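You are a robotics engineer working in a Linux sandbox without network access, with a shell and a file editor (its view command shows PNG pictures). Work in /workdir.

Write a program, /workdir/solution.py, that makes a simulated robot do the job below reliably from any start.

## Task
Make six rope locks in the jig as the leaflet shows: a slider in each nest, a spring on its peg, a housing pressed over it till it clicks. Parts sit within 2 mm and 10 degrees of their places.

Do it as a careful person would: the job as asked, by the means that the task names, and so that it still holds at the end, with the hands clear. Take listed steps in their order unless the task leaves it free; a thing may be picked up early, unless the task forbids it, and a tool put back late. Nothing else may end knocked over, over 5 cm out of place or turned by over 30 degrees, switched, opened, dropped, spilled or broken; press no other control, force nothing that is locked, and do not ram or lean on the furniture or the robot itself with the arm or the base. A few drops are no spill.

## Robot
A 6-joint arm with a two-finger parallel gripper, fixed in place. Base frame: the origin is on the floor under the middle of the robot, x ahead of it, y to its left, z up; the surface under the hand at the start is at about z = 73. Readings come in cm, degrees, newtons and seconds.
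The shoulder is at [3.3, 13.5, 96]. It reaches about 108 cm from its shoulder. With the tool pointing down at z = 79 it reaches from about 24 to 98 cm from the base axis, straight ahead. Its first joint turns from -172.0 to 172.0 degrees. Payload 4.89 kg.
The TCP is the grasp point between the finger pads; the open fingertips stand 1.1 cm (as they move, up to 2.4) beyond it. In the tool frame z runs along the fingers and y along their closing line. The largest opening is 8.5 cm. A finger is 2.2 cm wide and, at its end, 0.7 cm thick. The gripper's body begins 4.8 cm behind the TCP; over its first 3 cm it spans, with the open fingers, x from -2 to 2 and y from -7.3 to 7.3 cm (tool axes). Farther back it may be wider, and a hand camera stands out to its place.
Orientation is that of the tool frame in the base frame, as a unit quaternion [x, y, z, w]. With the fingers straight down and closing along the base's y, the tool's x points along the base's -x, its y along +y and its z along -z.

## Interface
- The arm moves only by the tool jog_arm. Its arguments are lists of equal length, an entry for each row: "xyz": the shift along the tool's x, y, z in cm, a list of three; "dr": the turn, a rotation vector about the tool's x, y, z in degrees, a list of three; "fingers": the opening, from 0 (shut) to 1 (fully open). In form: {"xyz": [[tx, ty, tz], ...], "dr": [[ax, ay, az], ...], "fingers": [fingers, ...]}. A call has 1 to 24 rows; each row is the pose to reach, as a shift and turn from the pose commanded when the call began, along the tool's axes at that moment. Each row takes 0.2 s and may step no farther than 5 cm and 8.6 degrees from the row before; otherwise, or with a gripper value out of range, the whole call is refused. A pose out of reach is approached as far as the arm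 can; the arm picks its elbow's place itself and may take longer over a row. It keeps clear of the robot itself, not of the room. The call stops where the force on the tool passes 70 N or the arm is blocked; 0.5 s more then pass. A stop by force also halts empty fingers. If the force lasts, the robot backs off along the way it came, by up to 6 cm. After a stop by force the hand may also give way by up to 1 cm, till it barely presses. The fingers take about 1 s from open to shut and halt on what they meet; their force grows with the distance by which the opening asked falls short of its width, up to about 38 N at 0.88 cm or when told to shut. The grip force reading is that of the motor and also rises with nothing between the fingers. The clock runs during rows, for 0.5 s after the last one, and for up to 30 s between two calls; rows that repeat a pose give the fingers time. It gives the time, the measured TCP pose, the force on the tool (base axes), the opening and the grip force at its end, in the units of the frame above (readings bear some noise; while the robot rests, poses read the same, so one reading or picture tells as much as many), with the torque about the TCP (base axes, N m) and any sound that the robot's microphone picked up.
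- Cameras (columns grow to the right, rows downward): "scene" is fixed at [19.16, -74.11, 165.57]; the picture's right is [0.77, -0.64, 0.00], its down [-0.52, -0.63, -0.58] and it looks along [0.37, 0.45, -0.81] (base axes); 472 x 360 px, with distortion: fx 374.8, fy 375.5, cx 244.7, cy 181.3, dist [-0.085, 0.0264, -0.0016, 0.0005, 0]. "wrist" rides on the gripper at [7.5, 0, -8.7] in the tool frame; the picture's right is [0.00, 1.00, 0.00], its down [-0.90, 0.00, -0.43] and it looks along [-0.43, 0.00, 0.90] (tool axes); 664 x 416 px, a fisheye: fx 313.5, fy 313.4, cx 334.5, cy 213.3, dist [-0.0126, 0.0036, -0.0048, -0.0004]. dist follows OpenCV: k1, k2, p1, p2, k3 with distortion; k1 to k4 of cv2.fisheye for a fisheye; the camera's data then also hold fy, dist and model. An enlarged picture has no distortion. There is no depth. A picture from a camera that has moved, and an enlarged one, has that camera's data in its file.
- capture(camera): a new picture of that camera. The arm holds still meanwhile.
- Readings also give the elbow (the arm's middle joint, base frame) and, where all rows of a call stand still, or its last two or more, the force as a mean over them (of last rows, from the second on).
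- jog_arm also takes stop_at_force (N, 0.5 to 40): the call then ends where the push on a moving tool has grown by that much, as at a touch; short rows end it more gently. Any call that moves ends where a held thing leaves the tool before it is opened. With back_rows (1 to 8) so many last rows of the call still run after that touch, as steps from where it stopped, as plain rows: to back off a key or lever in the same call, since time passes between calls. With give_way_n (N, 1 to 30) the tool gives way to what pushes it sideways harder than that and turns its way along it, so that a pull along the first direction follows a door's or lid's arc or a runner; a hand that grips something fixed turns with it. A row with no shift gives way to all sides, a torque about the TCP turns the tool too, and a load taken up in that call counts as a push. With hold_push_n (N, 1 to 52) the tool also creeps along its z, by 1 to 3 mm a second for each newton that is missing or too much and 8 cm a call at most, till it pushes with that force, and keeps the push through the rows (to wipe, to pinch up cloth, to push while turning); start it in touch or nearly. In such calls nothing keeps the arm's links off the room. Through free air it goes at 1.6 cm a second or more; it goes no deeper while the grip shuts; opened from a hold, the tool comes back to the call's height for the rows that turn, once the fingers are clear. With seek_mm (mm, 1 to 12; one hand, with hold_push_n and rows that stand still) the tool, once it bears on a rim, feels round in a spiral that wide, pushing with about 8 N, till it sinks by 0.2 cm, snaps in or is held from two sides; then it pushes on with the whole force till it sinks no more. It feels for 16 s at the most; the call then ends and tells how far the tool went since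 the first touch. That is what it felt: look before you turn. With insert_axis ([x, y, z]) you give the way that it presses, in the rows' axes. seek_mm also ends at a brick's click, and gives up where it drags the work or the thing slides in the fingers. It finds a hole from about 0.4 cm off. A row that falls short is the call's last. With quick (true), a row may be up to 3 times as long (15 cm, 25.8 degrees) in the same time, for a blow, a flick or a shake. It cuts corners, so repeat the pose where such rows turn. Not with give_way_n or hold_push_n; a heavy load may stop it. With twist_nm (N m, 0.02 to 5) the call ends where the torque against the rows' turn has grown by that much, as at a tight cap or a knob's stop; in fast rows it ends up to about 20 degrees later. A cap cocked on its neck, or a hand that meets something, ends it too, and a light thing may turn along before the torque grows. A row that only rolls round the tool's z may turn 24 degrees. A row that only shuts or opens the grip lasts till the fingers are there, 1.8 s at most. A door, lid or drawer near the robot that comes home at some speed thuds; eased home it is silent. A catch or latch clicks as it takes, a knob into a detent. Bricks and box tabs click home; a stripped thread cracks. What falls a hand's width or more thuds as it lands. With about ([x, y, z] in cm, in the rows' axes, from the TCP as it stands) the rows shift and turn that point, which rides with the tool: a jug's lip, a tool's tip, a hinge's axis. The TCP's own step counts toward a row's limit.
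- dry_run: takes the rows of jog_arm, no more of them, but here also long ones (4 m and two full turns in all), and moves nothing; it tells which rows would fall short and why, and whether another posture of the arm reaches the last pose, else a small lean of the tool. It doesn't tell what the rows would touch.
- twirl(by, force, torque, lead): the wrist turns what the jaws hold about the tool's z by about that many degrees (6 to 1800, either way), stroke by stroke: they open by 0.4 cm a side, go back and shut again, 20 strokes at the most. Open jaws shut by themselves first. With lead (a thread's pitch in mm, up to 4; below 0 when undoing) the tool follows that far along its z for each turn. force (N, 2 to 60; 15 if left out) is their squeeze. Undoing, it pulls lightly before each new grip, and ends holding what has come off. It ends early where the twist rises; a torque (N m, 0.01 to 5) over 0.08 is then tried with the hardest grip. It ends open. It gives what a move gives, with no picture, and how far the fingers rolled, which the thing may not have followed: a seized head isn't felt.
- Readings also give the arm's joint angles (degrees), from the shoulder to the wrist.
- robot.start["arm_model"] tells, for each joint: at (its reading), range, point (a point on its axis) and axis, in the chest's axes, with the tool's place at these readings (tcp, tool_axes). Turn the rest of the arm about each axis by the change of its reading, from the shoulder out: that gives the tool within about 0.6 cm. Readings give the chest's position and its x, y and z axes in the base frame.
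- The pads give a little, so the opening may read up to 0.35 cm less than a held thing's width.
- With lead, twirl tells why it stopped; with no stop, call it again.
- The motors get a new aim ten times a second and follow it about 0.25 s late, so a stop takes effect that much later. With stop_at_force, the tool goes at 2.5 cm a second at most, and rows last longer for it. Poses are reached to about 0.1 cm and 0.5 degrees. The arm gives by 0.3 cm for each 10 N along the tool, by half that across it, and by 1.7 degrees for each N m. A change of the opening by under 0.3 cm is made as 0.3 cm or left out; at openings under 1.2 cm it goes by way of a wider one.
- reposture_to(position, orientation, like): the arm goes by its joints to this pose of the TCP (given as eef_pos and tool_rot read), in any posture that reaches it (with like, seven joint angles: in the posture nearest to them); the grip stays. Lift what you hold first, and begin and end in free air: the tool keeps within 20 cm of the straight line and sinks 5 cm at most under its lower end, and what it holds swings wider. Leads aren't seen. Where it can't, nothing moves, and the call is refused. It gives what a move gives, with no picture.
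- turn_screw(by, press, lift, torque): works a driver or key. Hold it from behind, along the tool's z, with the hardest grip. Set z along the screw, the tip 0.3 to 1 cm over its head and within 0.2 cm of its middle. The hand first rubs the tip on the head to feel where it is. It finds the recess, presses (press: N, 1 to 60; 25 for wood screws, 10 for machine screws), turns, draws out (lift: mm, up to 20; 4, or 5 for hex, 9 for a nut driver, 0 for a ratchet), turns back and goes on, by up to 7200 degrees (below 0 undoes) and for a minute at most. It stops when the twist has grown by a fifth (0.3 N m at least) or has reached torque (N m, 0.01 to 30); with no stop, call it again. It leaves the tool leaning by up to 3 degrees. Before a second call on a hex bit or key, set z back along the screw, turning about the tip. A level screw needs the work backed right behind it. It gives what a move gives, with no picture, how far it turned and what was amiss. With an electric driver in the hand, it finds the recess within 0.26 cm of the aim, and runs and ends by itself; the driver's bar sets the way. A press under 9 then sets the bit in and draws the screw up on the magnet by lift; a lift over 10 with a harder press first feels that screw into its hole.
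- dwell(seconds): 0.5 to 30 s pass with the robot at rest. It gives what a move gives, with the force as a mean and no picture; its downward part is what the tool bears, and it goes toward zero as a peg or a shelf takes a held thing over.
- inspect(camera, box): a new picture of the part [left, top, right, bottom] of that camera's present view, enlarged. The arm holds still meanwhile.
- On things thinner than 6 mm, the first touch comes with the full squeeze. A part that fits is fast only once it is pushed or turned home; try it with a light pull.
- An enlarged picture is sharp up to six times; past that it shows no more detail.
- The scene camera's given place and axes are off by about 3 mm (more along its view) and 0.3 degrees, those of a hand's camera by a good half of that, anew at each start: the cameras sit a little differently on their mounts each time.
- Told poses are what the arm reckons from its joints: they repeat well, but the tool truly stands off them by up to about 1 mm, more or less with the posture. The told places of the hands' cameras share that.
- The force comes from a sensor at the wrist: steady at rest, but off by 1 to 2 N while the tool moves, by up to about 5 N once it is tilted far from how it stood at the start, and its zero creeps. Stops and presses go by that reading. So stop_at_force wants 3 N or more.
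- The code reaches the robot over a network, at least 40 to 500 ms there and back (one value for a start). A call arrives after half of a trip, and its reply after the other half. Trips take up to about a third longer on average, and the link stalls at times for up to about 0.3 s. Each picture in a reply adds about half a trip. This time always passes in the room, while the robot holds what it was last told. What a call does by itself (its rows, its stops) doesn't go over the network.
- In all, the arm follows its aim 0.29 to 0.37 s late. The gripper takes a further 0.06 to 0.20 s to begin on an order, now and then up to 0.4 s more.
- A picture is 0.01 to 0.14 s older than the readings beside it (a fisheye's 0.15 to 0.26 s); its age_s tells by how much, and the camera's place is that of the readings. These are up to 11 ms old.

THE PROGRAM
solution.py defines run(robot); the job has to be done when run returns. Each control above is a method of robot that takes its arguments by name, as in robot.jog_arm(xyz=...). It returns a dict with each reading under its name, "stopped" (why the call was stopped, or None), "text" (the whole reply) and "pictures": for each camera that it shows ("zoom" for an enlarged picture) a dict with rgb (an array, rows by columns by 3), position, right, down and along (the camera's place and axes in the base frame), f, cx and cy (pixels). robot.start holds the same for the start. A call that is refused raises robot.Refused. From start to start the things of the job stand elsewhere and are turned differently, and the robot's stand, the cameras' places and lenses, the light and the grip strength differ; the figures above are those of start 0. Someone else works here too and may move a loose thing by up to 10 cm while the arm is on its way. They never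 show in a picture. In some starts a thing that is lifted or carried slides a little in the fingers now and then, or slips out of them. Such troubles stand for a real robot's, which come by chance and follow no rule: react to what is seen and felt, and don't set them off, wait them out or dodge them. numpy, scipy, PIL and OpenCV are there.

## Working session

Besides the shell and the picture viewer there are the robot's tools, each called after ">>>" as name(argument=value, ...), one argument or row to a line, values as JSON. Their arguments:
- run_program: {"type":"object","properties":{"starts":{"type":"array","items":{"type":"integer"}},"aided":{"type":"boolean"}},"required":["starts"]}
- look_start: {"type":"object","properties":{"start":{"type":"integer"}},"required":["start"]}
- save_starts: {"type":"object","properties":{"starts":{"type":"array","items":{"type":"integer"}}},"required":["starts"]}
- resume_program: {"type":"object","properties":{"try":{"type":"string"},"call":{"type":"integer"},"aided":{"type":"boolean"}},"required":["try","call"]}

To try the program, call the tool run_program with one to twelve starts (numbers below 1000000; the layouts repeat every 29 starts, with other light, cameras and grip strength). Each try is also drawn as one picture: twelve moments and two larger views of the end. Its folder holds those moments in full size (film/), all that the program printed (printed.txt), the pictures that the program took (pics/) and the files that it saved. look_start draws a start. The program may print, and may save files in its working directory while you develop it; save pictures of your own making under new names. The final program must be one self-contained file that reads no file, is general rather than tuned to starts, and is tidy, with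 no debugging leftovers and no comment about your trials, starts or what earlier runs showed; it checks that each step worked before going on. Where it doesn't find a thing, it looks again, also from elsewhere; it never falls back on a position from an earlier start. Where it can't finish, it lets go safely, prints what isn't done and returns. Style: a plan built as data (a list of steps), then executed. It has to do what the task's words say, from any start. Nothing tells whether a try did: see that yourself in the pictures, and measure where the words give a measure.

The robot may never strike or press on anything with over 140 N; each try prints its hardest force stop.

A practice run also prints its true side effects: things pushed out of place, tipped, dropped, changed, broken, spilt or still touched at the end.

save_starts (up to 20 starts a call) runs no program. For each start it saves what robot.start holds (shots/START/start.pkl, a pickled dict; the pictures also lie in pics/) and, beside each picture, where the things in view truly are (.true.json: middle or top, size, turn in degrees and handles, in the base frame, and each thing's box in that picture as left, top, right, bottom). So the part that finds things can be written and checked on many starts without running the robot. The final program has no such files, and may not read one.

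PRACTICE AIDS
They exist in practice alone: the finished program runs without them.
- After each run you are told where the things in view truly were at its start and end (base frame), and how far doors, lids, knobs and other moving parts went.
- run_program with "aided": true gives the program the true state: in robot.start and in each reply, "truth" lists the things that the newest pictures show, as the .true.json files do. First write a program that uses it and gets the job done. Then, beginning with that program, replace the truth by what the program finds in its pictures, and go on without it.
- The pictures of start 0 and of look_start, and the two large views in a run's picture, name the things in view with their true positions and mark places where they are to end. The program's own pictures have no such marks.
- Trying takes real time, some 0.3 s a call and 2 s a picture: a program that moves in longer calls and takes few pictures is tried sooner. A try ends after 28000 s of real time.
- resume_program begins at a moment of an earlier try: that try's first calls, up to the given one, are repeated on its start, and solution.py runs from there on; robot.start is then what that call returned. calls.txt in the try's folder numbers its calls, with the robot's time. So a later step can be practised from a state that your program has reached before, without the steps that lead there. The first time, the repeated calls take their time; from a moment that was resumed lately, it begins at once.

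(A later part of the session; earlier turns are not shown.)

```bash
cd /workdir; cat src/40_bench.py; cat dev/tail.py
```

```text
# ---------------------------------------------------------------- what is on the table

FLAT, UPSIDE_DOWN = np.eye(4), turn("x", -90)
LEVELS = (0.0, PLATE, 1.2, NEST_TOP)


def turned(attitude, period, step):
    return [turn("z", yaw) @ attitude for yaw in range(0, period, step)]


RESTING = turned(STANDING, 180, 10) + turned(FLAT, 360, 10) + turned(UPSIDE_DOWN, 180, 10)
LEANING = [pose for lean in (25, 50) for way in range(0, 360, 45)
           for pose in turned(turn(level(way), lean), 360, 15)]
TILTS = [turn(level(way), lean) for lean in range(10, 60, 10) for way in range(0, 360, 15)]
COIL_LYING = turned(FLAT, 180, 12)
NOTHING = Fit(np.eye(4), 0.0, 0.0)
SURE = 0.72
STACK = (SLIDER, SPRING, HOUSING)
SEAT_HEIGHT = {SLIDER: 2.3, SPRING: 3.46, HOUSING: 3.26}


def best_of(fits):
    return max(fits, key=lambda found: found.score, default=NOTHING)


def witnesses(first, views, shape, pose):
    """The first view and up to two more that show the part well, from other sides."""
    chosen, hull = [first], place(pose, shape.hull[::9])

    def worth(view):
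        parting = min(angle_between(view.eye - pose[:3, 3], other.eye - pose[:3, 3]) for other in chosen)
        return (view.shows(hull).mean() - 0.5) * min(parting, 30)
    for _ in range(2):
        chosen += [view for view in [max(views, key=worth)] if worth(view) > 1]
    return chosen


@dataclass(eq=False)
class Part:
    """A part on the bench: loose, or in a nest, where a housing may still stand `proud` of its seat."""
    shape: Shape
    pose: np.ndarray
    score: float = 1.0
    nest: int = None
    proud: bool = False

    @property
    def centre(self):
        return self.pose[:3, 3]

    @property
    def upright(self):
        return angle_between(self.pose[:3, 1], UP) < 3

    @property
    def standing(self):
        """Whether it stands on its edge or end, roughly, and either way up."""
        return abs(self.pose[2, 1]) > 0.9


class Bench:
    """The jig, the other fixtures and the parts, with a map of their heights over the table."""
    CELL, CORNER, SIZE = 0.1, np.array([-80.0, -60.0]), np.array([1600, 1100])
    FRONT, BACK, SIDE = -38.0, 25.5, 60.0
    BACKDROP = ((BACK, 17.0), (32.0, 90.0))

    def __init__(self, jig):
        self.jig, self.table, self.to_jig = jig, jig[2, 3], inverse(jig)
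        self.fixtures, self.parts = [], []
        self.ground = np.zeros(self.SIZE[::-1], np.float32)
        for depth, height in self.BACKDROP:
            self.ground[int((depth - self.CORNER[1]) / self.CELL):] = height
        self.add_fixture(JIG, jig)

    # ---- heights

    def _cells(self, points):
        local = place(self.to_jig, points)
        cells = np.clip(((local[..., :2] - self.CORNER) / self.CELL).astype(int), 1, self.SIZE - 2)
        return cells[..., 1], cells[..., 0], local[..., 2]

    def _stamp(self, heights, shape, pose):
        rows, columns, z = self._cells(place(pose, shape.cloud))
        for down, across in itertools.product((0, 1), repeat=2):
            np.maximum.at(heights, (rows + down, columns + across), z.astype(np.float32))

    def add_fixture(self, shape, pose):
        self.fixtures.append((shape, pose))
        self._stamp(self.ground, shape, pose)
        self.ground = cv2.morphologyEx(self.ground, cv2.MORPH_CLOSE, np.ones((3, 3)))
        self.shrunk, self.swollen = cv2.erode(self.ground, np.ones((7, 7))), cv2.dilate(self.ground, np.ones((3, 3)))

    def heights(self, parts):
        heights = self.ground.copy()
        for part in parts:
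            self._stamp(heights, part.shape, part.pose)
        return heights

    def clearance(self, heights, points):
        """How far each point is above what lies under it."""
        rows, columns, z = self._cells(points)
        return z - heights[rows, columns]

    def screen(self, eye, points):
        """Which points a fixture hides from the eye."""
        rays = (eye - points) / (eye[2] - points[:, 2:])
        along = points + rays * np.array([0.05, 0.3, 0.6, 0.9, 1.3])[:, None, None]
        return (self.clearance(self.shrunk, along) < 0).any(0)

    def loose(self, shape=None):
        return [part for part in self.parts if part.nest is None and shape in (None, part.shape)]

    def count(self, shape, least=0.0):
        return sum(part.shape is shape and part.score > least for part in self.parts)

    def complete(self, least=0.0):
        return all(self.count(shape, least) >= len(NESTS) for shape in STACK)

    def resting(self, eye, shape, pose, levels):
        """Those poses on the line of sight, bottom at one of the levels, where the part neither sinks nor hovers."""
        ray = (pose[:3, 3] - eye) / (eye[2] - pose[2, 3])
        moves = np.outer(shape.bottom(pose) - self.table - np.asarray(levels), ray)
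        clouds = place(pose, shape.cloud[::5]) + moves[:, None]
        rests = (self.clearance(self.shrunk, clouds).min(1) > -0.1) & (self.clearance(self.swollen, clouds).min(1) < 0.1)
        return [shift(*move) @ pose for move in moves[rests]]

    # ---- fixtures

    def find_fixtures(self, views):
        maps = [EdgeMap(view, self.table + 1.2, 0.25) for view in views]
        searches = [(LEAFLET, (0, 16), 10, 12), (RACKS[0], (-22, 0), 12, 30), (RACKS[1], (22, 0), 12, 30),
                    (PEG_BAR, (35, 0), 12, 30)]
        for shape, spot, span, swing in searches:
            usual = self.jig @ shift(*spot)
            near = [edges for edges in maps if edges.view.shows(place(usual, shape.hull)).mean() > 0.2]
            matches = [edges.match(shape, usual @ turn("z", yaw), span, 150)
                       for edges in near for yaw in np.linspace(-swing, swing, 21)]
            if matches:
                found = fit(views, shape, max(matches, key=lambda m: m[0])[1], slack(1, 0.001, 0.001, 3),
                            (0.5, 0.3, 0.15, 0.1))
                note('fixture',shape.name,found.score) #DEV
                if found.score > 0.3:
                    self.add_fixture(shape, found.pose)
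        if not any(shape is LEAFLET for shape, _ in self.fixtures):
            self.keep_off_leaflet()

    def keep_off_leaflet(self):
        """While the leaflet's place is not known, block all the room behind the jig that it might take."""
        for aside in (-4, 4):
            self._stamp(self.ground, LEAFLET, self.jig @ shift(aside, 12.5))

    def unexplained(self, view, parts):
        """A mask of the picture without the fixtures' edges, the parts and what stands at the back."""
        mask, grow = view.free.copy(), 2 + 0.08 * view.typical_scale
        for shape, pose in self.fixtures:
            for slab in shape.slabs:
                corners = place(pose @ shape.axes, slab.corners())
                if shape is LEAFLET or np.ptp(slab.outline, axis=0).max() < 6:
                    view.paint(mask, corners, 0, grow)
                else:
                    for k in range(4):
                        view.paint(mask, corners[[k, (k + 1) % 4, k + 4, (k + 1) % 4 + 4]], 0, grow)
        view.paint(mask, place(self.jig, LETTERING), 0, grow)
        for part in parts:
            view.paint(mask, place(part.pose, part.shape.hull), 0, grow + 1)
        pixels = np.dstack(np.meshgrid(*(np.arange(2, n, 4) for n in mask.shape[::-1])))
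        aside, depth, _ = np.moveaxis(place(self.to_jig, view.cast(pixels, self.table + 2)), -1, 0)
        on_table = (abs(aside) < self.SIDE) & (depth > self.FRONT) & (depth < self.BACK - 1)
        return mask * cv2.resize(np.uint8(on_table), mask.shape[::-1])

    # ---- parts

    def fit(self, *arguments):
        return fit(*arguments, screen=self.screen)

    def _polish(self, views, shape, rough):
        """Fit a slider or housing as it may rest: squarely on a level or, if that is clearly worse, leaning."""
        eye, reaches = views[0].eye, (0.25, 0.15, 0.08, 0.05)
        axis = max([s * rough.pose[:3, k] for k in (1, 2) for s in (1, -1)], key=lambda v: v[2])
        lean, best = angle_between(axis, UP), NOTHING
        if lean < 25:
            square = frame(turn(np.cross(axis, UP), lean)[:3, :3] @ rough.pose[:3, :3], rough.pose[:3, 3])
            best = best_of(self.fit(views, shape, option, slack(1, 0.001, 0.001, 5), reaches)
                           for option in self.resting(eye, shape, square, LEVELS))
        if best.score < 0.85:
            options = self.resting(eye, shape, rough.pose, np.arange(0, 2, 0.1))[::4]
            leaning = best_of(self.fit(views, shape, option, slack(1, 0.2, 10, 8), (0.3,) + reaches) for option in options)
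            if leaning.score > best.score + (0.06 if self._propped(eye, shape, leaning.pose) else 0.25):
                best = Fit(leaning.pose, leaning.score - 0.06, leaning.share)
        return best

    def _propped(self, eye, shape, pose):
        """Whether a fixture can hold the part in this leaning pose."""
        bottom, around = shape.bottom(pose), place(pose, 1.15 * shape.cloud[::5])
        prop = (around[:, 2] - self.clearance(self.swollen, around)).max()
        return prop > bottom + 0.1 and bool(self.resting(eye, shape, pose, bottom - self.table + np.r_[-0.2, 0, 0.2]))

    def _match_solid(self, masks, edges, spot):
        """Try the resting attitudes, then leaning ones, then tilts of the best so far, until one fits well."""
        view, best, tried = edges.view, Part(SLIDER, np.eye(4), 0.0), []
        for attitudes, count in ((RESTING, 5), (LEANING, 8), (TILTS, 12)):
            guesses = ([(best.shape, tilt @ frame(best.pose[:3, :3])) for tilt in TILTS] if attitudes is TILTS
                       else itertools.product((SLIDER, HOUSING), attitudes))
            matches = sorted((edges.match(shape, shift(*spot) @ attitude, 1.5) + (shape,)
                              for shape, attitude in guesses), key=lambda m: -m[0])
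            roughs = [(self.fit([view], shape, pose, slack(1, 0.5, 12, 10), (0.25, 0.2, 0.12, 0.08, 0.05)), shape)
                      for score, pose, shape in matches[:count] if score > 0.42]
            for rough, shape in sorted(roughs, key=lambda r: -r[0].score):
                if rough.score > 0.5 and best.score < 0.8 and not any(same_pose(rough.pose, t, 0.3, 6) for t in tried):
                    tried.append(rough.pose)
                    found = self._polish(witnesses(view, masks, shape, rough.pose), shape, rough)
                    best = max(best, Part(shape, found.pose, found.credit), key=lambda part: part.score)
            if best.score > SURE or matches[0][0] < 0.38 or (attitudes is LEANING and not best.score):
                break
        return best

    def _match_coil(self, masks, edges, spot):
        view = edges.view

        def borne_out(pose):
            fits = [find_coil(other, pose, 0.2, masks[other]) for other in witnesses(view, masks, SPRING, pose)]
            shares = np.array([found.share for found in fits]) + 1e-6
            return Fit(fits[0].pose, shares @ [found.score for found in fits] / shares.sum(), shares.sum())

        def match(attitudes):
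            rough = best_of(find_coil(view, shift(*spot) @ attitude, 0.7, masks[view]) for attitude in attitudes)
            return best_of(borne_out(option) for option in self.resting(view.eye, SPRING, rough.pose, LEVELS))
        found = match([STANDING])
        if found.score < SURE:
            lying = match(COIL_LYING)
            found = best_of([found, Fit(lying.pose, lying.score - 0.1, lying.share)])
        return Part(SPRING, found.pose, found.credit)

    def _candidates(self, view, mask, size, least):
        """Glittering spots of the picture, strongest first; the caller may blank more of the mask meanwhile."""
        radius, tried = size * view.typical_scale, np.ones_like(mask)
        for _ in range(20):
            small = cv2.resize(view.glitter * mask, None, fx=0.25, fy=0.25, interpolation=cv2.INTER_AREA)
            density = cv2.resize(cv2.GaussianBlur(small, (0, 0), radius / 4), mask.shape[::-1]) * tried
            row, column = np.unravel_index(density.argmax(), density.shape)
            if density[row, column] < least:
                return
            cv2.circle(tried, (int(column), int(row)), int(2.2 * radius), 0, -1)
            self.density=density[row, column] #DEV
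            yield view.cast([column, row], self.table + 1.3)

    def _admit(self, new):
        """Keep the better of two findings at one place, and drop a weak one that is one too many of its kind."""
        twins = [part for part in self.parts if (part.shape is SPRING) == (new.shape is SPRING)
                 and apart(new.pose, part.pose) < (0.8 if new.shape is SPRING else 1.3)]
        if all(part.nest is None and part.score < new.score for part in twins):
            self.parts = [part for part in self.parts if part not in twins] + [new]
        weakest = min(self.loose(new.shape), key=lambda part: part.score, default=None)
        if self.count(new.shape) > len(NESTS) and weakest.score < 0.6:
            self.parts.remove(weakest)

    def study(self, views):
        """Add the parts that the pictures show."""
        for match, size, density, least in ((self._match_solid, 0.9, 0.13, 0.5), (self._match_coil, 0.3, 0.3, 0.35)):
            masks = {view: self.unexplained(view, self.parts) for view in views}
            for view in views:
                edges = EdgeMap(view, self.table + 1.3, 0.1, masks[view])
                for spot in self._candidates(view, masks[view], size, density):
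                    part = match(masks, edges, spot)
                    LOG.append((view,spot,part,self.density)) #DEV
                    if part.score > least:
                        self._admit(part)
                        for other in views if part.score > SURE else [view]:
                            other.paint(masks[other], place(part.pose, part.shape.hull), 0, 3 + 0.1 * other.typical_scale)

    def refit(self, part, view):
        """Find a loose part again, resting as before near its place; tells whether the picture bears it out."""
        mask = self.unexplained(view, [other for other in self.parts if other is not part])
        if part.shape is SPRING:
            found, least = find_coil(view, part.pose, 0.7, mask), 0.35
        else:
            square = max(abs(part.pose[2, 1:3])) > 0.9999
            rough = EdgeMap(view, part.centre[2], 0.1, mask).match(part.shape, part.pose, 0.7)[1]
            found = self.fit([view], part.shape, rough, slack(1, 0.001, 0.001, 5) if square else slack(1, 0.1, 3, 5),
                        (0.2, 0.15, 0.1, 0.06, 0.04))
            least = 0.55
        bottom = part.shape.bottom(found.pose) - self.table
        note('refit',part.shape.name,found.score,found.share,apart(found.pose,part.pose)) #DEV
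        if found.score < least or found.share < 0.5 or not (
                self.resting(view.eye, part.shape, found.pose, bottom + np.r_[-0.2, 0, 0.2]) or part.score > SURE):
            return False
        part.pose = found.pose
        return True

    def review(self, views):
        """Forget the loose parts within sight, then find what is there now."""
        self.parts = [part for part in self.parts if part.nest is not None
                      or sum(view.shows(place(part.pose, part.shape.hull)).all() for view in views) < 2]
        self.study(views)

    # ---- nests

    def seat(self, shape, nest):
        return self.jig @ shift(*NESTS[nest], SEAT_HEIGHT[shape]) @ STANDING

    def stack(self, nest):
        """The parts in the nest, lowest first."""
        return sorted((part for part in self.parts if part.nest == nest), key=lambda part: STACK.index(part.shape))

    def holds(self, shape, nest):
        return any(part.shape is shape and not part.proud for part in self.stack(nest))

    def fit_seated(self, view, shape, nest):
        return self.fit([view], shape, self.seat(shape, nest), slack(0.15, 0.001, 0.001, 0.5))

    def shows_spring(self, view, slider):
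        """Whether the coils of a spring stand out of a slider at that pose."""
        spring, mask = raised(slider, SEAT_HEIGHT[SPRING] - SEAT_HEIGHT[SLIDER]), np.zeros_like(view.free)
        view.paint(mask, place(spring, SPRING.hull * [0.8, 0.1, 0.8] + [0, 0.95, 0]), 1)
        note('coil',view.busy[mask > 0].mean() if mask.any() else -1) #DEV
        return mask.any() and view.busy[mask > 0].mean() > 0.7

    def read_nest(self, view, nest):
        """The parts that a picture of the nest's broad side shows in it, lowest first."""
        stack = [Part(shape, self.seat(shape, nest), nest=nest) for shape in STACK]
        slider = self.fit_seated(view, SLIDER, nest)
        housing = best_of(self.fit([view], HOUSING, raised(stack[2].pose, lift), slack(0.07, 0.2, 2, 1))
                          for lift in np.arange(0, 2.0, 0.3))
        note('read',nest,slider.score,housing.score,housing.pose[2,3]-stack[2].pose[2,3]) #DEV
        if housing.score > max(0.6, slider.score):
            if housing.pose[2, 3] > stack[2].centre[2] + 0.45:
                stack[2].pose, stack[2].proud = housing.pose, True
            return stack
        return stack[:1 + self.shows_spring(view, slider.pose)] if slider.score > 0.55 else []


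import pickle, time, sys, base64, traceback
LOG=[]
DATA=dict(views=[],notes=[],states=[]); T0=time.time(); JOB=[]
RESUME=None
FAULTS={}
#INJECT
def _f(v):
    if isinstance(v,(float,np.floating)): return f'{v:.2f}'
    if isinstance(v,np.ndarray): return '['+' '.join(f'{x:.2f}' for x in v.ravel())+']'
    if isinstance(v,Job): return ' '.join(f'{p.shape.name[:2]}{p.score:.2f}' for p in v.bench.parts)
    return str(v)
def note(*a):
    if JOB: DATA['notes'].append(f"{time.time()-T0:4.0f}s c{JOB[0].calls} v{len(DATA['views'])-1} "+' '.join(map(_f,a)))
def _state(b): return None if b is None else (b.jig,[(s.name,p) for s,p in b.fixtures],[(p.shape.name,p.pose,p.score,p.nest) for p in b.parts])
SH={s.name:s for s in (SLIDER,SPRING,HOUSING,LEAFLET,PEG_BAR,*RACKS,JIG)}
def mkbench(state):
    jig,fx,parts=state; B=Bench(jig)
    for n,p in fx[1:]: B.add_fixture(SH[n],p)
    B.parts=[Part(SH[n],p,s,nest) for n,p,s,nest in parts]; return B
def begin(job,step):
    global RESUME
    if RESUME:
        if step.name!=RESUME['step']: return False
        job.bench=mkbench(RESUME['state']); job.arm.correction=RESUME['corr']; RESUME=None
        job.arm._read(JOB[0]._r.dwell(seconds=0.5)); job.arm.aim=job.arm.pose; job.arm.opening=job.arm.width
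        if 'script' in FAULTS: FAULTS['script'](job)
    if FAULTS.get('stop')==step.name: FAULTS['stopped']=1
    if FAULTS.get('stopped') and step.name not in FAULTS.get('also',()): return False
    note('step',step.name)
    DATA['states'].append(dict(step=step.name,call=JOB[0].calls,state=_state(job.bench),corr=job.arm.correction.copy()))
    return True
class Spy:
    def __init__(s,robot): s._r=robot; s.start=RESUME['start'] if RESUME else robot.start; s.Refused=robot.Refused; s.calls=0
    def __getattr__(s,k):
        f=getattr(s._r,k)
        def g(**a):
            s.calls+=1; r=f(**a)
            if r.get('truth'): DATA.setdefault('truth',[]).append((s.calls,r['truth']))
            if k=='jog_arm':
                DATA.setdefault('moves',[]).append((s.calls,r['t'],r['eef_pos'],r['tool_rot'],r['grip_width'],r['contact_force'],r['stopped']))
                t=r['text'].lower()
                for w in ('thud','crack'):
                    if w in t: note('SOUND',t[max(0,t.index(w)-30):t.index(w)+40].replace('\n',' '))
            return r
        return g
def record(self,v,tag,point):
    DATA['views'].append(dict(tag=tag,call=JOB[0].calls,tool=self.arm.pose,width=self.arm.width,corr=self.arm.correction.copy(),point=np.array(point),free=np.packbits(v.free),state=_state(self.bench),load=self.load and (self.load[0].shape.name,self.load[1].hold)))
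Job.record=record
_look=Job.look
def look(self,point,half):
    v=_look(self,point,half); self.record(v,sys._getframe(1).f_code.co_name,point)
    return v
Job.look=look
_travel=Job.travel
RNG=np.random.default_rng()
def travel(self,goal,opening=None):
    if self.load and RNG.random()<FAULTS.get('drop',0):
        poses=self.planner().way(goal,self.arm.width,self.held_points())
        k=RNG.integers(1,len(poses)+1)
        self.move(poses[:k]); w=self.arm.width
        note('DROP',self.load[0].shape.name,(self.arm.pose@self.load[1].hold)[:3,3])
        self.arm.grip(w+0.8); self.arm.follow([raised(self.arm.aim,0.5)]); self.arm.grip(0.0); self.check_load()
    return _travel(self,goal,opening)
Job.travel=travel
_run=run
def run(robot):
    global print, T0
    robot=Spy(robot); JOB[:]=[robot]; DATA.clear(); DATA.update(views=[],notes=[],states=[]); T0=time.time(); import builtins
    def print(*a): note('PRINT',*a)
    try: _run(robot)
    except Exception: note('CRASH',traceback.format_exc()); raise
    finally:
        pickle.dump(DATA,open('log.pkl','wb')); open('notes.txt','w').write('\n'.join(DATA['notes'])+'\n')
        builtins.print(sum('PRINT' in n for n in DATA['notes'])-1,'setbacks;',DATA['notes'][-1])
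```

```bash
cd /workdir; cat src/50_planner.py src/00_head.py
```

```text
# ---------------------------------------------------------------- grasps and ways

STANDOFF = 5.0
DETOUR = 10.0
BITE = {SLIDER: 1.2, SPRING: 0.7, HOUSING: 1.3}
PARKING = sorted(itertools.product(range(-32, 33, 4), range(-27, -10, 4)), key=lambda s: np.hypot(s[0], 2 * (s[1] + 13)))


def thickness(shape):
    return round(2 * shape.half[2], 2)


def top_hold(shape):
    """The part's pose in the tool frame when it is held from above, ready to be fitted."""
    depth = tip_length(thickness(shape)) - BITE[shape] + shape.half[1]
    return shift(z=depth) @ turn("z", 90 if shape is SPRING else 0) @ turn("x", -90)


def tool_axes(closing, tilt):
    """The tool pointing down, then tilted about its closing line; the camera is on top for a positive tilt."""
    down = unit(closing * closing[2] - UP)
    return frame(np.column_stack([np.cross(closing, down), closing, down])) @ turn("y", tilt)


@dataclass
class Grasp:
    """The tool's pose as the fingers close, the part's pose in the tool frame, and how and where to set it down."""
    tool: np.ndarray
    hold: np.ndarray
    width: float
    opening: float
    attitude: np.ndarray
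    goal: np.ndarray = None

    @property
    def standoff(self):
        return self.tool @ shift(z=-STANDOFF)


class Planner:
    """Chooses poses and ways for the hand among the bench's fixtures and the given parts."""

    def __init__(self, bench, arm, parts, failed):
        self.bench, self.arm, self.kinematics, self.failed = bench, arm, arm.kinematics, failed
        heights = bench.heights(parts)
        self.bare, self.snug, self.fine, self.coarse = (cv2.dilate(heights, np.ones((n, n))) for n in (1, 3, 5, 15))
        self.ceiling = np.maximum(self.coarse, 3.0)

    # ---- room

    def _bulk_clearance(self, heights, tool, opening):
        wrist = (self.kinematics.wrist(tool)[:, None] + WRIST_UNDERSIDE).reshape(-1, 3)
        return self.bench.clearance(heights, np.vstack([place(tool, hand_points(round(opening, 1))[1]), wrist])).min()

    def roomy(self, tool, opening):
        """Whether the arm reaches the pose with room for all but the fingers' ends."""
        return self.kinematics.spare(tool) > 0 and self._bulk_clearance(self.coarse, tool, opening) > 0.8

    def admits(self, tool, width, opening, heights=None):
        """Whether the hand can come in along its fingers, work them between the two openings and rise."""
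        heights = self.fine if heights is None else heights
        stations = [(tool, width), (tool, opening)] + [(tool @ shift(z=-back), opening) for back in (1, 2.5)]
        return (all(self.bench.clearance(heights, place(pose, hand_points(round(at, 1))[0])).min() > 0.07
                    for pose, at in stations)
                and all(self.roomy(pose, opening) for pose in (tool, tool @ shift(z=-STANDOFF), raised(tool, 3))))

    def admits_fitting(self, shape, seat):
        """Whether a part can be brought down onto its seat and let go there."""
        over_nest = place(raised(seat, NEST_TOP - PLATE + 0.1), shape.cloud[::5])
        return (self.admits(seat @ inverse(top_hold(shape)), thickness(shape), thickness(shape) + 1.0)
                and (shape is not SLIDER or self.bench.clearance(self.fine, over_nest).min() > 0))

    def _leg(self, start, goal, opening, load):
        """The lowest way over everything between two poses, or None."""
        ends = np.vstack([hand_points(round(opening, 1))[0][::5], load])
        for height in self.bench.table + np.array([6, 7, 8, 9, 10, 12, 15, 19, 24, 30, 38]):
            up, over = (self.kinematics.lifted(pose, height) for pose in (start, goal))
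            poses = [up] + self.kinematics.sweep(up, over)
            if all(self.bench.clearance(self.ceiling, place(pose, ends)).min() > 1.0
                   and self.kinematics.spare(pose) > -0.2 and self._bulk_clearance(self.ceiling, pose, opening) > 1.5
                   for pose in poses):
                return poses + [goal]
        return None

    def way(self, goal, opening, load):
        """Poses that lead to the goal, by way of an easy posture if need be; `load` is what the tool holds."""
        direct = self._leg(self.arm.aim, goal, opening, load)
        if direct:
            return direct
        first, *_, roll = self.kinematics.posture(goal)
        easy = self.kinematics.pose([first, 40, self.bench.table + 25, 0, 0, roll])
        legs = self._leg(self.arm.aim, easy, opening, load), self._leg(easy, goal, opening, load)
        if not all(legs):
            raise Setback("there is no free way")
        return legs[0] + legs[1]

    def vantage(self, point, distance, bearing=0.0, tilts=(0, 10, 20, 30, 45, -10, -25)):
        """A pose whose camera sees the point from that far; the bearing counts from the arm's own direction."""
        facing = heading(point - self.kinematics.base) + bearing
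        ends = hand_points(round(FULL_OPENING, 1))[0][::5]
        for tilt, slant, stretch in itertools.product(tilts, (20, 10), (1.0, 1.25, 1.5)):
            axes = (turn("z", facing) @ turn("y", 180 - tilt))[:3, :3]
            ray = level(facing) * np.sin(np.radians(slant + tilt)) - UP * np.cos(np.radians(slant + tilt))
            pose = frame(axes, point - ray * distance * stretch - axes @ self.arm.mount[:3, 3])
            if (self.kinematics.spare(pose) > 0.5 and self._bulk_clearance(self.coarse, pose, FULL_OPENING) > 3
                    and self.bench.clearance(self.ceiling, place(pose, ends)).min() > 2):
                return pose
        return None

    # ---- grasps

    def _effort(self, tool):
        """A cost for turning the hand and for repeating a grasp that has failed."""
        repeats = sum(same_pose(tool, old, 2.5, 20) for old in self.failed)
        return 0.004 * gap(tool, self.arm.aim)[1] + 6 * repeats

    def top_grasp(self, part):
        """A grasp from straight above with which an upright part can be fitted, or None."""
        hold, width = top_hold(part.shape), thickness(part.shape)
        tools = [part.pose @ turn("y", yaw) @ inverse(hold) for yaw in range(0, 360, 15 if part.shape is SPRING else 180)]
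        for play, tool in itertools.product((1.2, 0.8), sorted(tools, key=self._effort) if part.upright else ()):
            if self._effort(tool) < 12 and self.admits(tool, width, width + play):
                return Grasp(tool, hold, width, width + play, STANDING)
        return None

    @staticmethod
    def _closings(part):
        """Closing lines in the part's frame, each with the pose into which the jaws turn the part, and a cost."""
        x, y, z = np.eye(3)
        twists = [(part.pose @ turn("y" if part.standing else "z", twist), 0.15 * abs(twist))
                  for twist in (0, 12, -12, 24, -24)]
        if part.shape is SPRING and part.standing:
            return [(x, part.pose @ turn("y", yaw), 0) for yaw in range(0, 180, 12)]
        if part.shape is SPRING:
            return ([(x, pose @ turn("z", yaw), cost) for pose, cost in twists for yaw in (0, 180)]
                    + [(y, part.pose, DETOUR)])
        if part.standing:
            return [(line, pose, cost + extra) for pose, cost in twists for line, extra in ((z, 0), (x, 1.5))]
        return [(z, part.pose, 0)] + [(level(angle), part.pose, 0 if angle == 0 else 1.5 if angle == 90 else 2.5)
                                      for angle in range(0, 180, 15)]

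    def _attitudes(self, part):
        """Tool directions for moving a part, each with the attitude in which it can then be set down."""
        endings = [(STANDING, 0)] + ([] if part.upright else [(FLAT, DETOUR), (turn("y", 180), DETOUR)])
        for (line, pose, cost), side in itertools.product(self._closings(part), (1, -1)):
            closing = side * pose[:3, :3] @ line
            for tilt in (0, 15, -15, 25, -25, 35, -35, 45, 55, 62) if abs(closing[2]) < 0.45 else ():
                axes = tool_axes(closing, tilt)
                for attitude, detour in endings:
                    there = attitude[:3, :3] @ pose[:3, :3].T @ axes[:3, :3]
                    if abs(there[2, 1]) < 0.1 and there[2, 2] < -0.45 and there[2, 0] > -0.62:
                        yield pose, axes, attitude, cost + detour + 3 * abs(closing[2]) + 0.02 * abs(tilt)

    def _bites(self, part, pose, axes, attitude):
        """Places for the pads on the part, for one direction of the tool, with a cost for each."""
        shape, turning = part.shape, axes[:3, :3]
        cloud = (shape.cloud @ pose[:3, :3].T) @ turning
        low, high = cloud[:, 1].min(), cloud[:, 1].max()
        patches = cloud[cloud[:, 1] > high - 0.015], cloud[cloud[:, 1] < low + 0.015]
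        cores = [(patch + patch.mean(0)) / 2 for patch in patches]
        extent = 2 * abs((shape.hull @ part.pose[:3, :3].T) @ turning[:, 1] - (low + high) / 2).max()
        tip, middle = tip_length(high - low), turning[:, 1] * (low + high) / 2
        corners = np.array([(x, y * (at / 2 + 0.8), tip_length(at))
                            for x in (-1.1, 1.1) for y in (-1, 1) for at in (high - low, extent + 1.0)])
        rise = shape.bottom(pose) - pose[2, 3] - (corners @ turning.T)[:, 2].min()
        upward = unit(UP - turning[:, 1] * turning[2, 1])
        across = np.cross(turning[:, 1], upward)
        for height, aside in itertools.product((0.12, 0.25, 0.5, 0.9, 1.4, 1.9), np.arange(-1.8, 1.81, 0.15)):
            origin = middle + across * (aside - tip * across @ turning[:, 2])
            origin = origin + upward * (rise + height - origin[2]) / upward[2]
            on_pads = [core - origin @ turning for core in cores]
            bite = min((np.minimum(tip - on_pad[:, 2], 1.1 - abs(on_pad[:, 0])) for on_pad in on_pads), key=np.max)
            tool = frame(turning, pose[:3, 3] + origin)
            hold = inverse(tool) @ pose
            spare = place(attitude @ inverse(hold), corners)[:, 2].min() - shape.bottom(attitude)
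            if bite.max() > 0.1 and spare > 0.1:
                cost = (0.4 * (height < 0.2) + 0.5 * (spare < 0.22) + 0.1 * abs(aside)
                        + 12 * max(0, 0.3 - bite.max()) - 8 * np.clip(bite, 0, 0.5).mean())
                for play, extra in ((1.0, 0), (0.65, 1.5)):
                    yield cost + extra, Grasp(tool, hold, high - low, extent + play, attitude)

    def _best_grasp(self, part, most, heights):
        ranked = []
        for pose, axes, attitude, cost in self._attitudes(part):
            rough = shift(*part.centre) @ axes @ shift(z=-2.0)
            if cost < most and self.roomy(raised(rough, 0.5), 3.0):
                ranked.append((cost + self._effort(rough), pose, axes, attitude))
        ranked.sort(key=lambda entry: entry[0])
        best, least = None, np.inf
        for cost, pose, axes, attitude in ranked:
            if cost - 4 > least:
                break
            for extra, grasp in sorted(self._bites(part, pose, axes, attitude), key=lambda entry: entry[0])[:60]:
                if cost + extra < least and self.admits(grasp.tool, grasp.width, grasp.opening, heights):
                    grasp.goal = self.parking(part.shape, grasp)
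                    if grasp.goal is not None:
                        best, least = grasp, cost + extra
                    break
        return best

    def raising_grasp(self, part):
        """A grasp that sets the part upright on a free spot, or None."""
        return self._best_grasp(part, DETOUR - 1, self.fine)

    def moving_grasp(self, part):
        """A grasp that takes the part to a free spot, upright if it can be done, or None."""
        return self._best_grasp(part, np.inf, self.fine)

    def cramped_grasp(self, part):
        """As `moving_grasp`, but for want of room with less and less margin round the fingers."""
        grasps = (self._best_grasp(part, np.inf, heights) for heights in (self.fine, self.snug, self.bare))
        return next(filter(None, grasps), None)

    def parking(self, shape, grasp):
        """A pose on a free spot where the held part can be set down, and taken again as its next step needs."""
        attitude, origin = grasp.attitude, grasp.tool @ grasp.hold
        disc = np.vstack([np.c_[circle(0, 0, radius), np.zeros(40)] for radius in (0.1, 1.3, 2.6, 3.8)])
        upright = attitude[2, 1] > 0.9
        follow_up = self.top_grasp if upright else self.raising_grasp
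        for spot in PARKING:
            ground = self.bench.jig @ shift(*spot, -shape.bottom(attitude))
            if self.bench.clearance(self.coarse, place(self.bench.jig @ shift(*spot), disc)).min() < -0.1:
                continue
            goals = [ground @ turn("z", yaw) @ attitude for yaw in range(0, 360, 30)]
            for goal in sorted(goals, key=lambda pose: abs(self.kinematics.posture(pose @ inverse(grasp.hold))[5])):
                if ((upright or not same_pose(goal, origin, 2, 20))
                        and self.admits(raised(goal @ inverse(grasp.hold), 0.1), grasp.width, grasp.opening)
                        and follow_up(Part(shape, goal))):
                    return goal
        return None
"""Assemble six rope locks in the jig: sliders first, then springs, then housings.

Things are found by fitting outline models to pictures of the hand's camera. A part that
lies flat, leans or stands far off is first set down upright on a free spot of the table.
Lengths are in cm, angles in degrees, poses are 4 x 4 matrices in the base frame.
A part's own frame has x along its length, y up as it sits in the jig, z through its faces.
"""
import itertools
from dataclasses import dataclass
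from functools import cached_property, lru_cache

import cv2
import numpy as np
from scipy.spatial.transform import Rotation

TABLE_GUESS = 73.0
UP = np.array([0.0, 0.0, 1.0])


class Setback(Exception):
    """An action did not work out; the step may be tried again."""


class Impasse(Setback):
    """A setback that trying again at once will not mend."""


# ---------------------------------------------------------------- poses

def unit(v):
    v = np.asarray(v, float)
    return v / np.maximum(np.linalg.norm(v, axis=-1, keepdims=True), 1e-12)


def frame(axes=np.eye(3), origin=(0, 0, 0)):
    pose = np.eye(4)
    pose[:3, :3], pose[:3, 3] = axes, origin
    return pose


def shift(x=0.0, y=0.0, z=0.0):
    return frame(origin=(x, y, z))


def turn(axis, degrees):
    axis = np.eye(3)["xyz".index(axis)] if isinstance(axis, str) else unit(axis)
    return frame(cv2.Rodrigues(axis * np.radians(degrees))[0])


def inverse(pose):
    return frame(pose[:3, :3].T, -pose[:3, :3].T @ pose[:3, 3])


def place(pose, points):
    return np.asarray(points, float) @ pose[:3, :3].T + pose[:3, 3]


def nudged(pose, step):
    """The pose shifted by step[:3] and turned by the rotation vector step[3:] about its origin."""
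    return frame(cv2.Rodrigues(np.asarray(step[3:], float))[0] @ pose[:3, :3], pose[:3, 3] + step[:3])


def raised(pose, height):
    return shift(z=height) @ pose


def angle_between(a, b):
    return np.degrees(np.arccos(np.clip(unit(a) @ unit(b), -1, 1)))


def heading(v):
    return np.degrees(np.arctan2(v[1], v[0]))


def level(degrees):
    return np.array([np.cos(np.radians(degrees)), np.sin(np.radians(degrees)), 0.0])


def wrapped(degrees):
    return (degrees + 180) % 360 - 180


def gap(a, b):
    """Distance and angle between two poses."""
    cosine = (np.trace(a[:3, :3].T @ b[:3, :3]) - 1) / 2
    return np.linalg.norm(a[:3, 3] - b[:3, 3]), np.degrees(np.arccos(np.clip(cosine, -1, 1)))


def same_pose(a, b, distance, angle):
    return all(np.less(gap(a, b), (distance, angle)))


def blend(a, b, share):
    rotvec = Rotation.from_matrix(b[:3, :3] @ a[:3, :3].T).as_rotvec()
    return nudged(a, share * np.r_[b[:3, 3] - a[:3, 3], rotvec])


def apart(a, b):
    """Horizontal distance between two poses."""
    return np.linalg.norm(a[:2, 3] - b[:2, 3])


STANDING = turn("x", 90)
```

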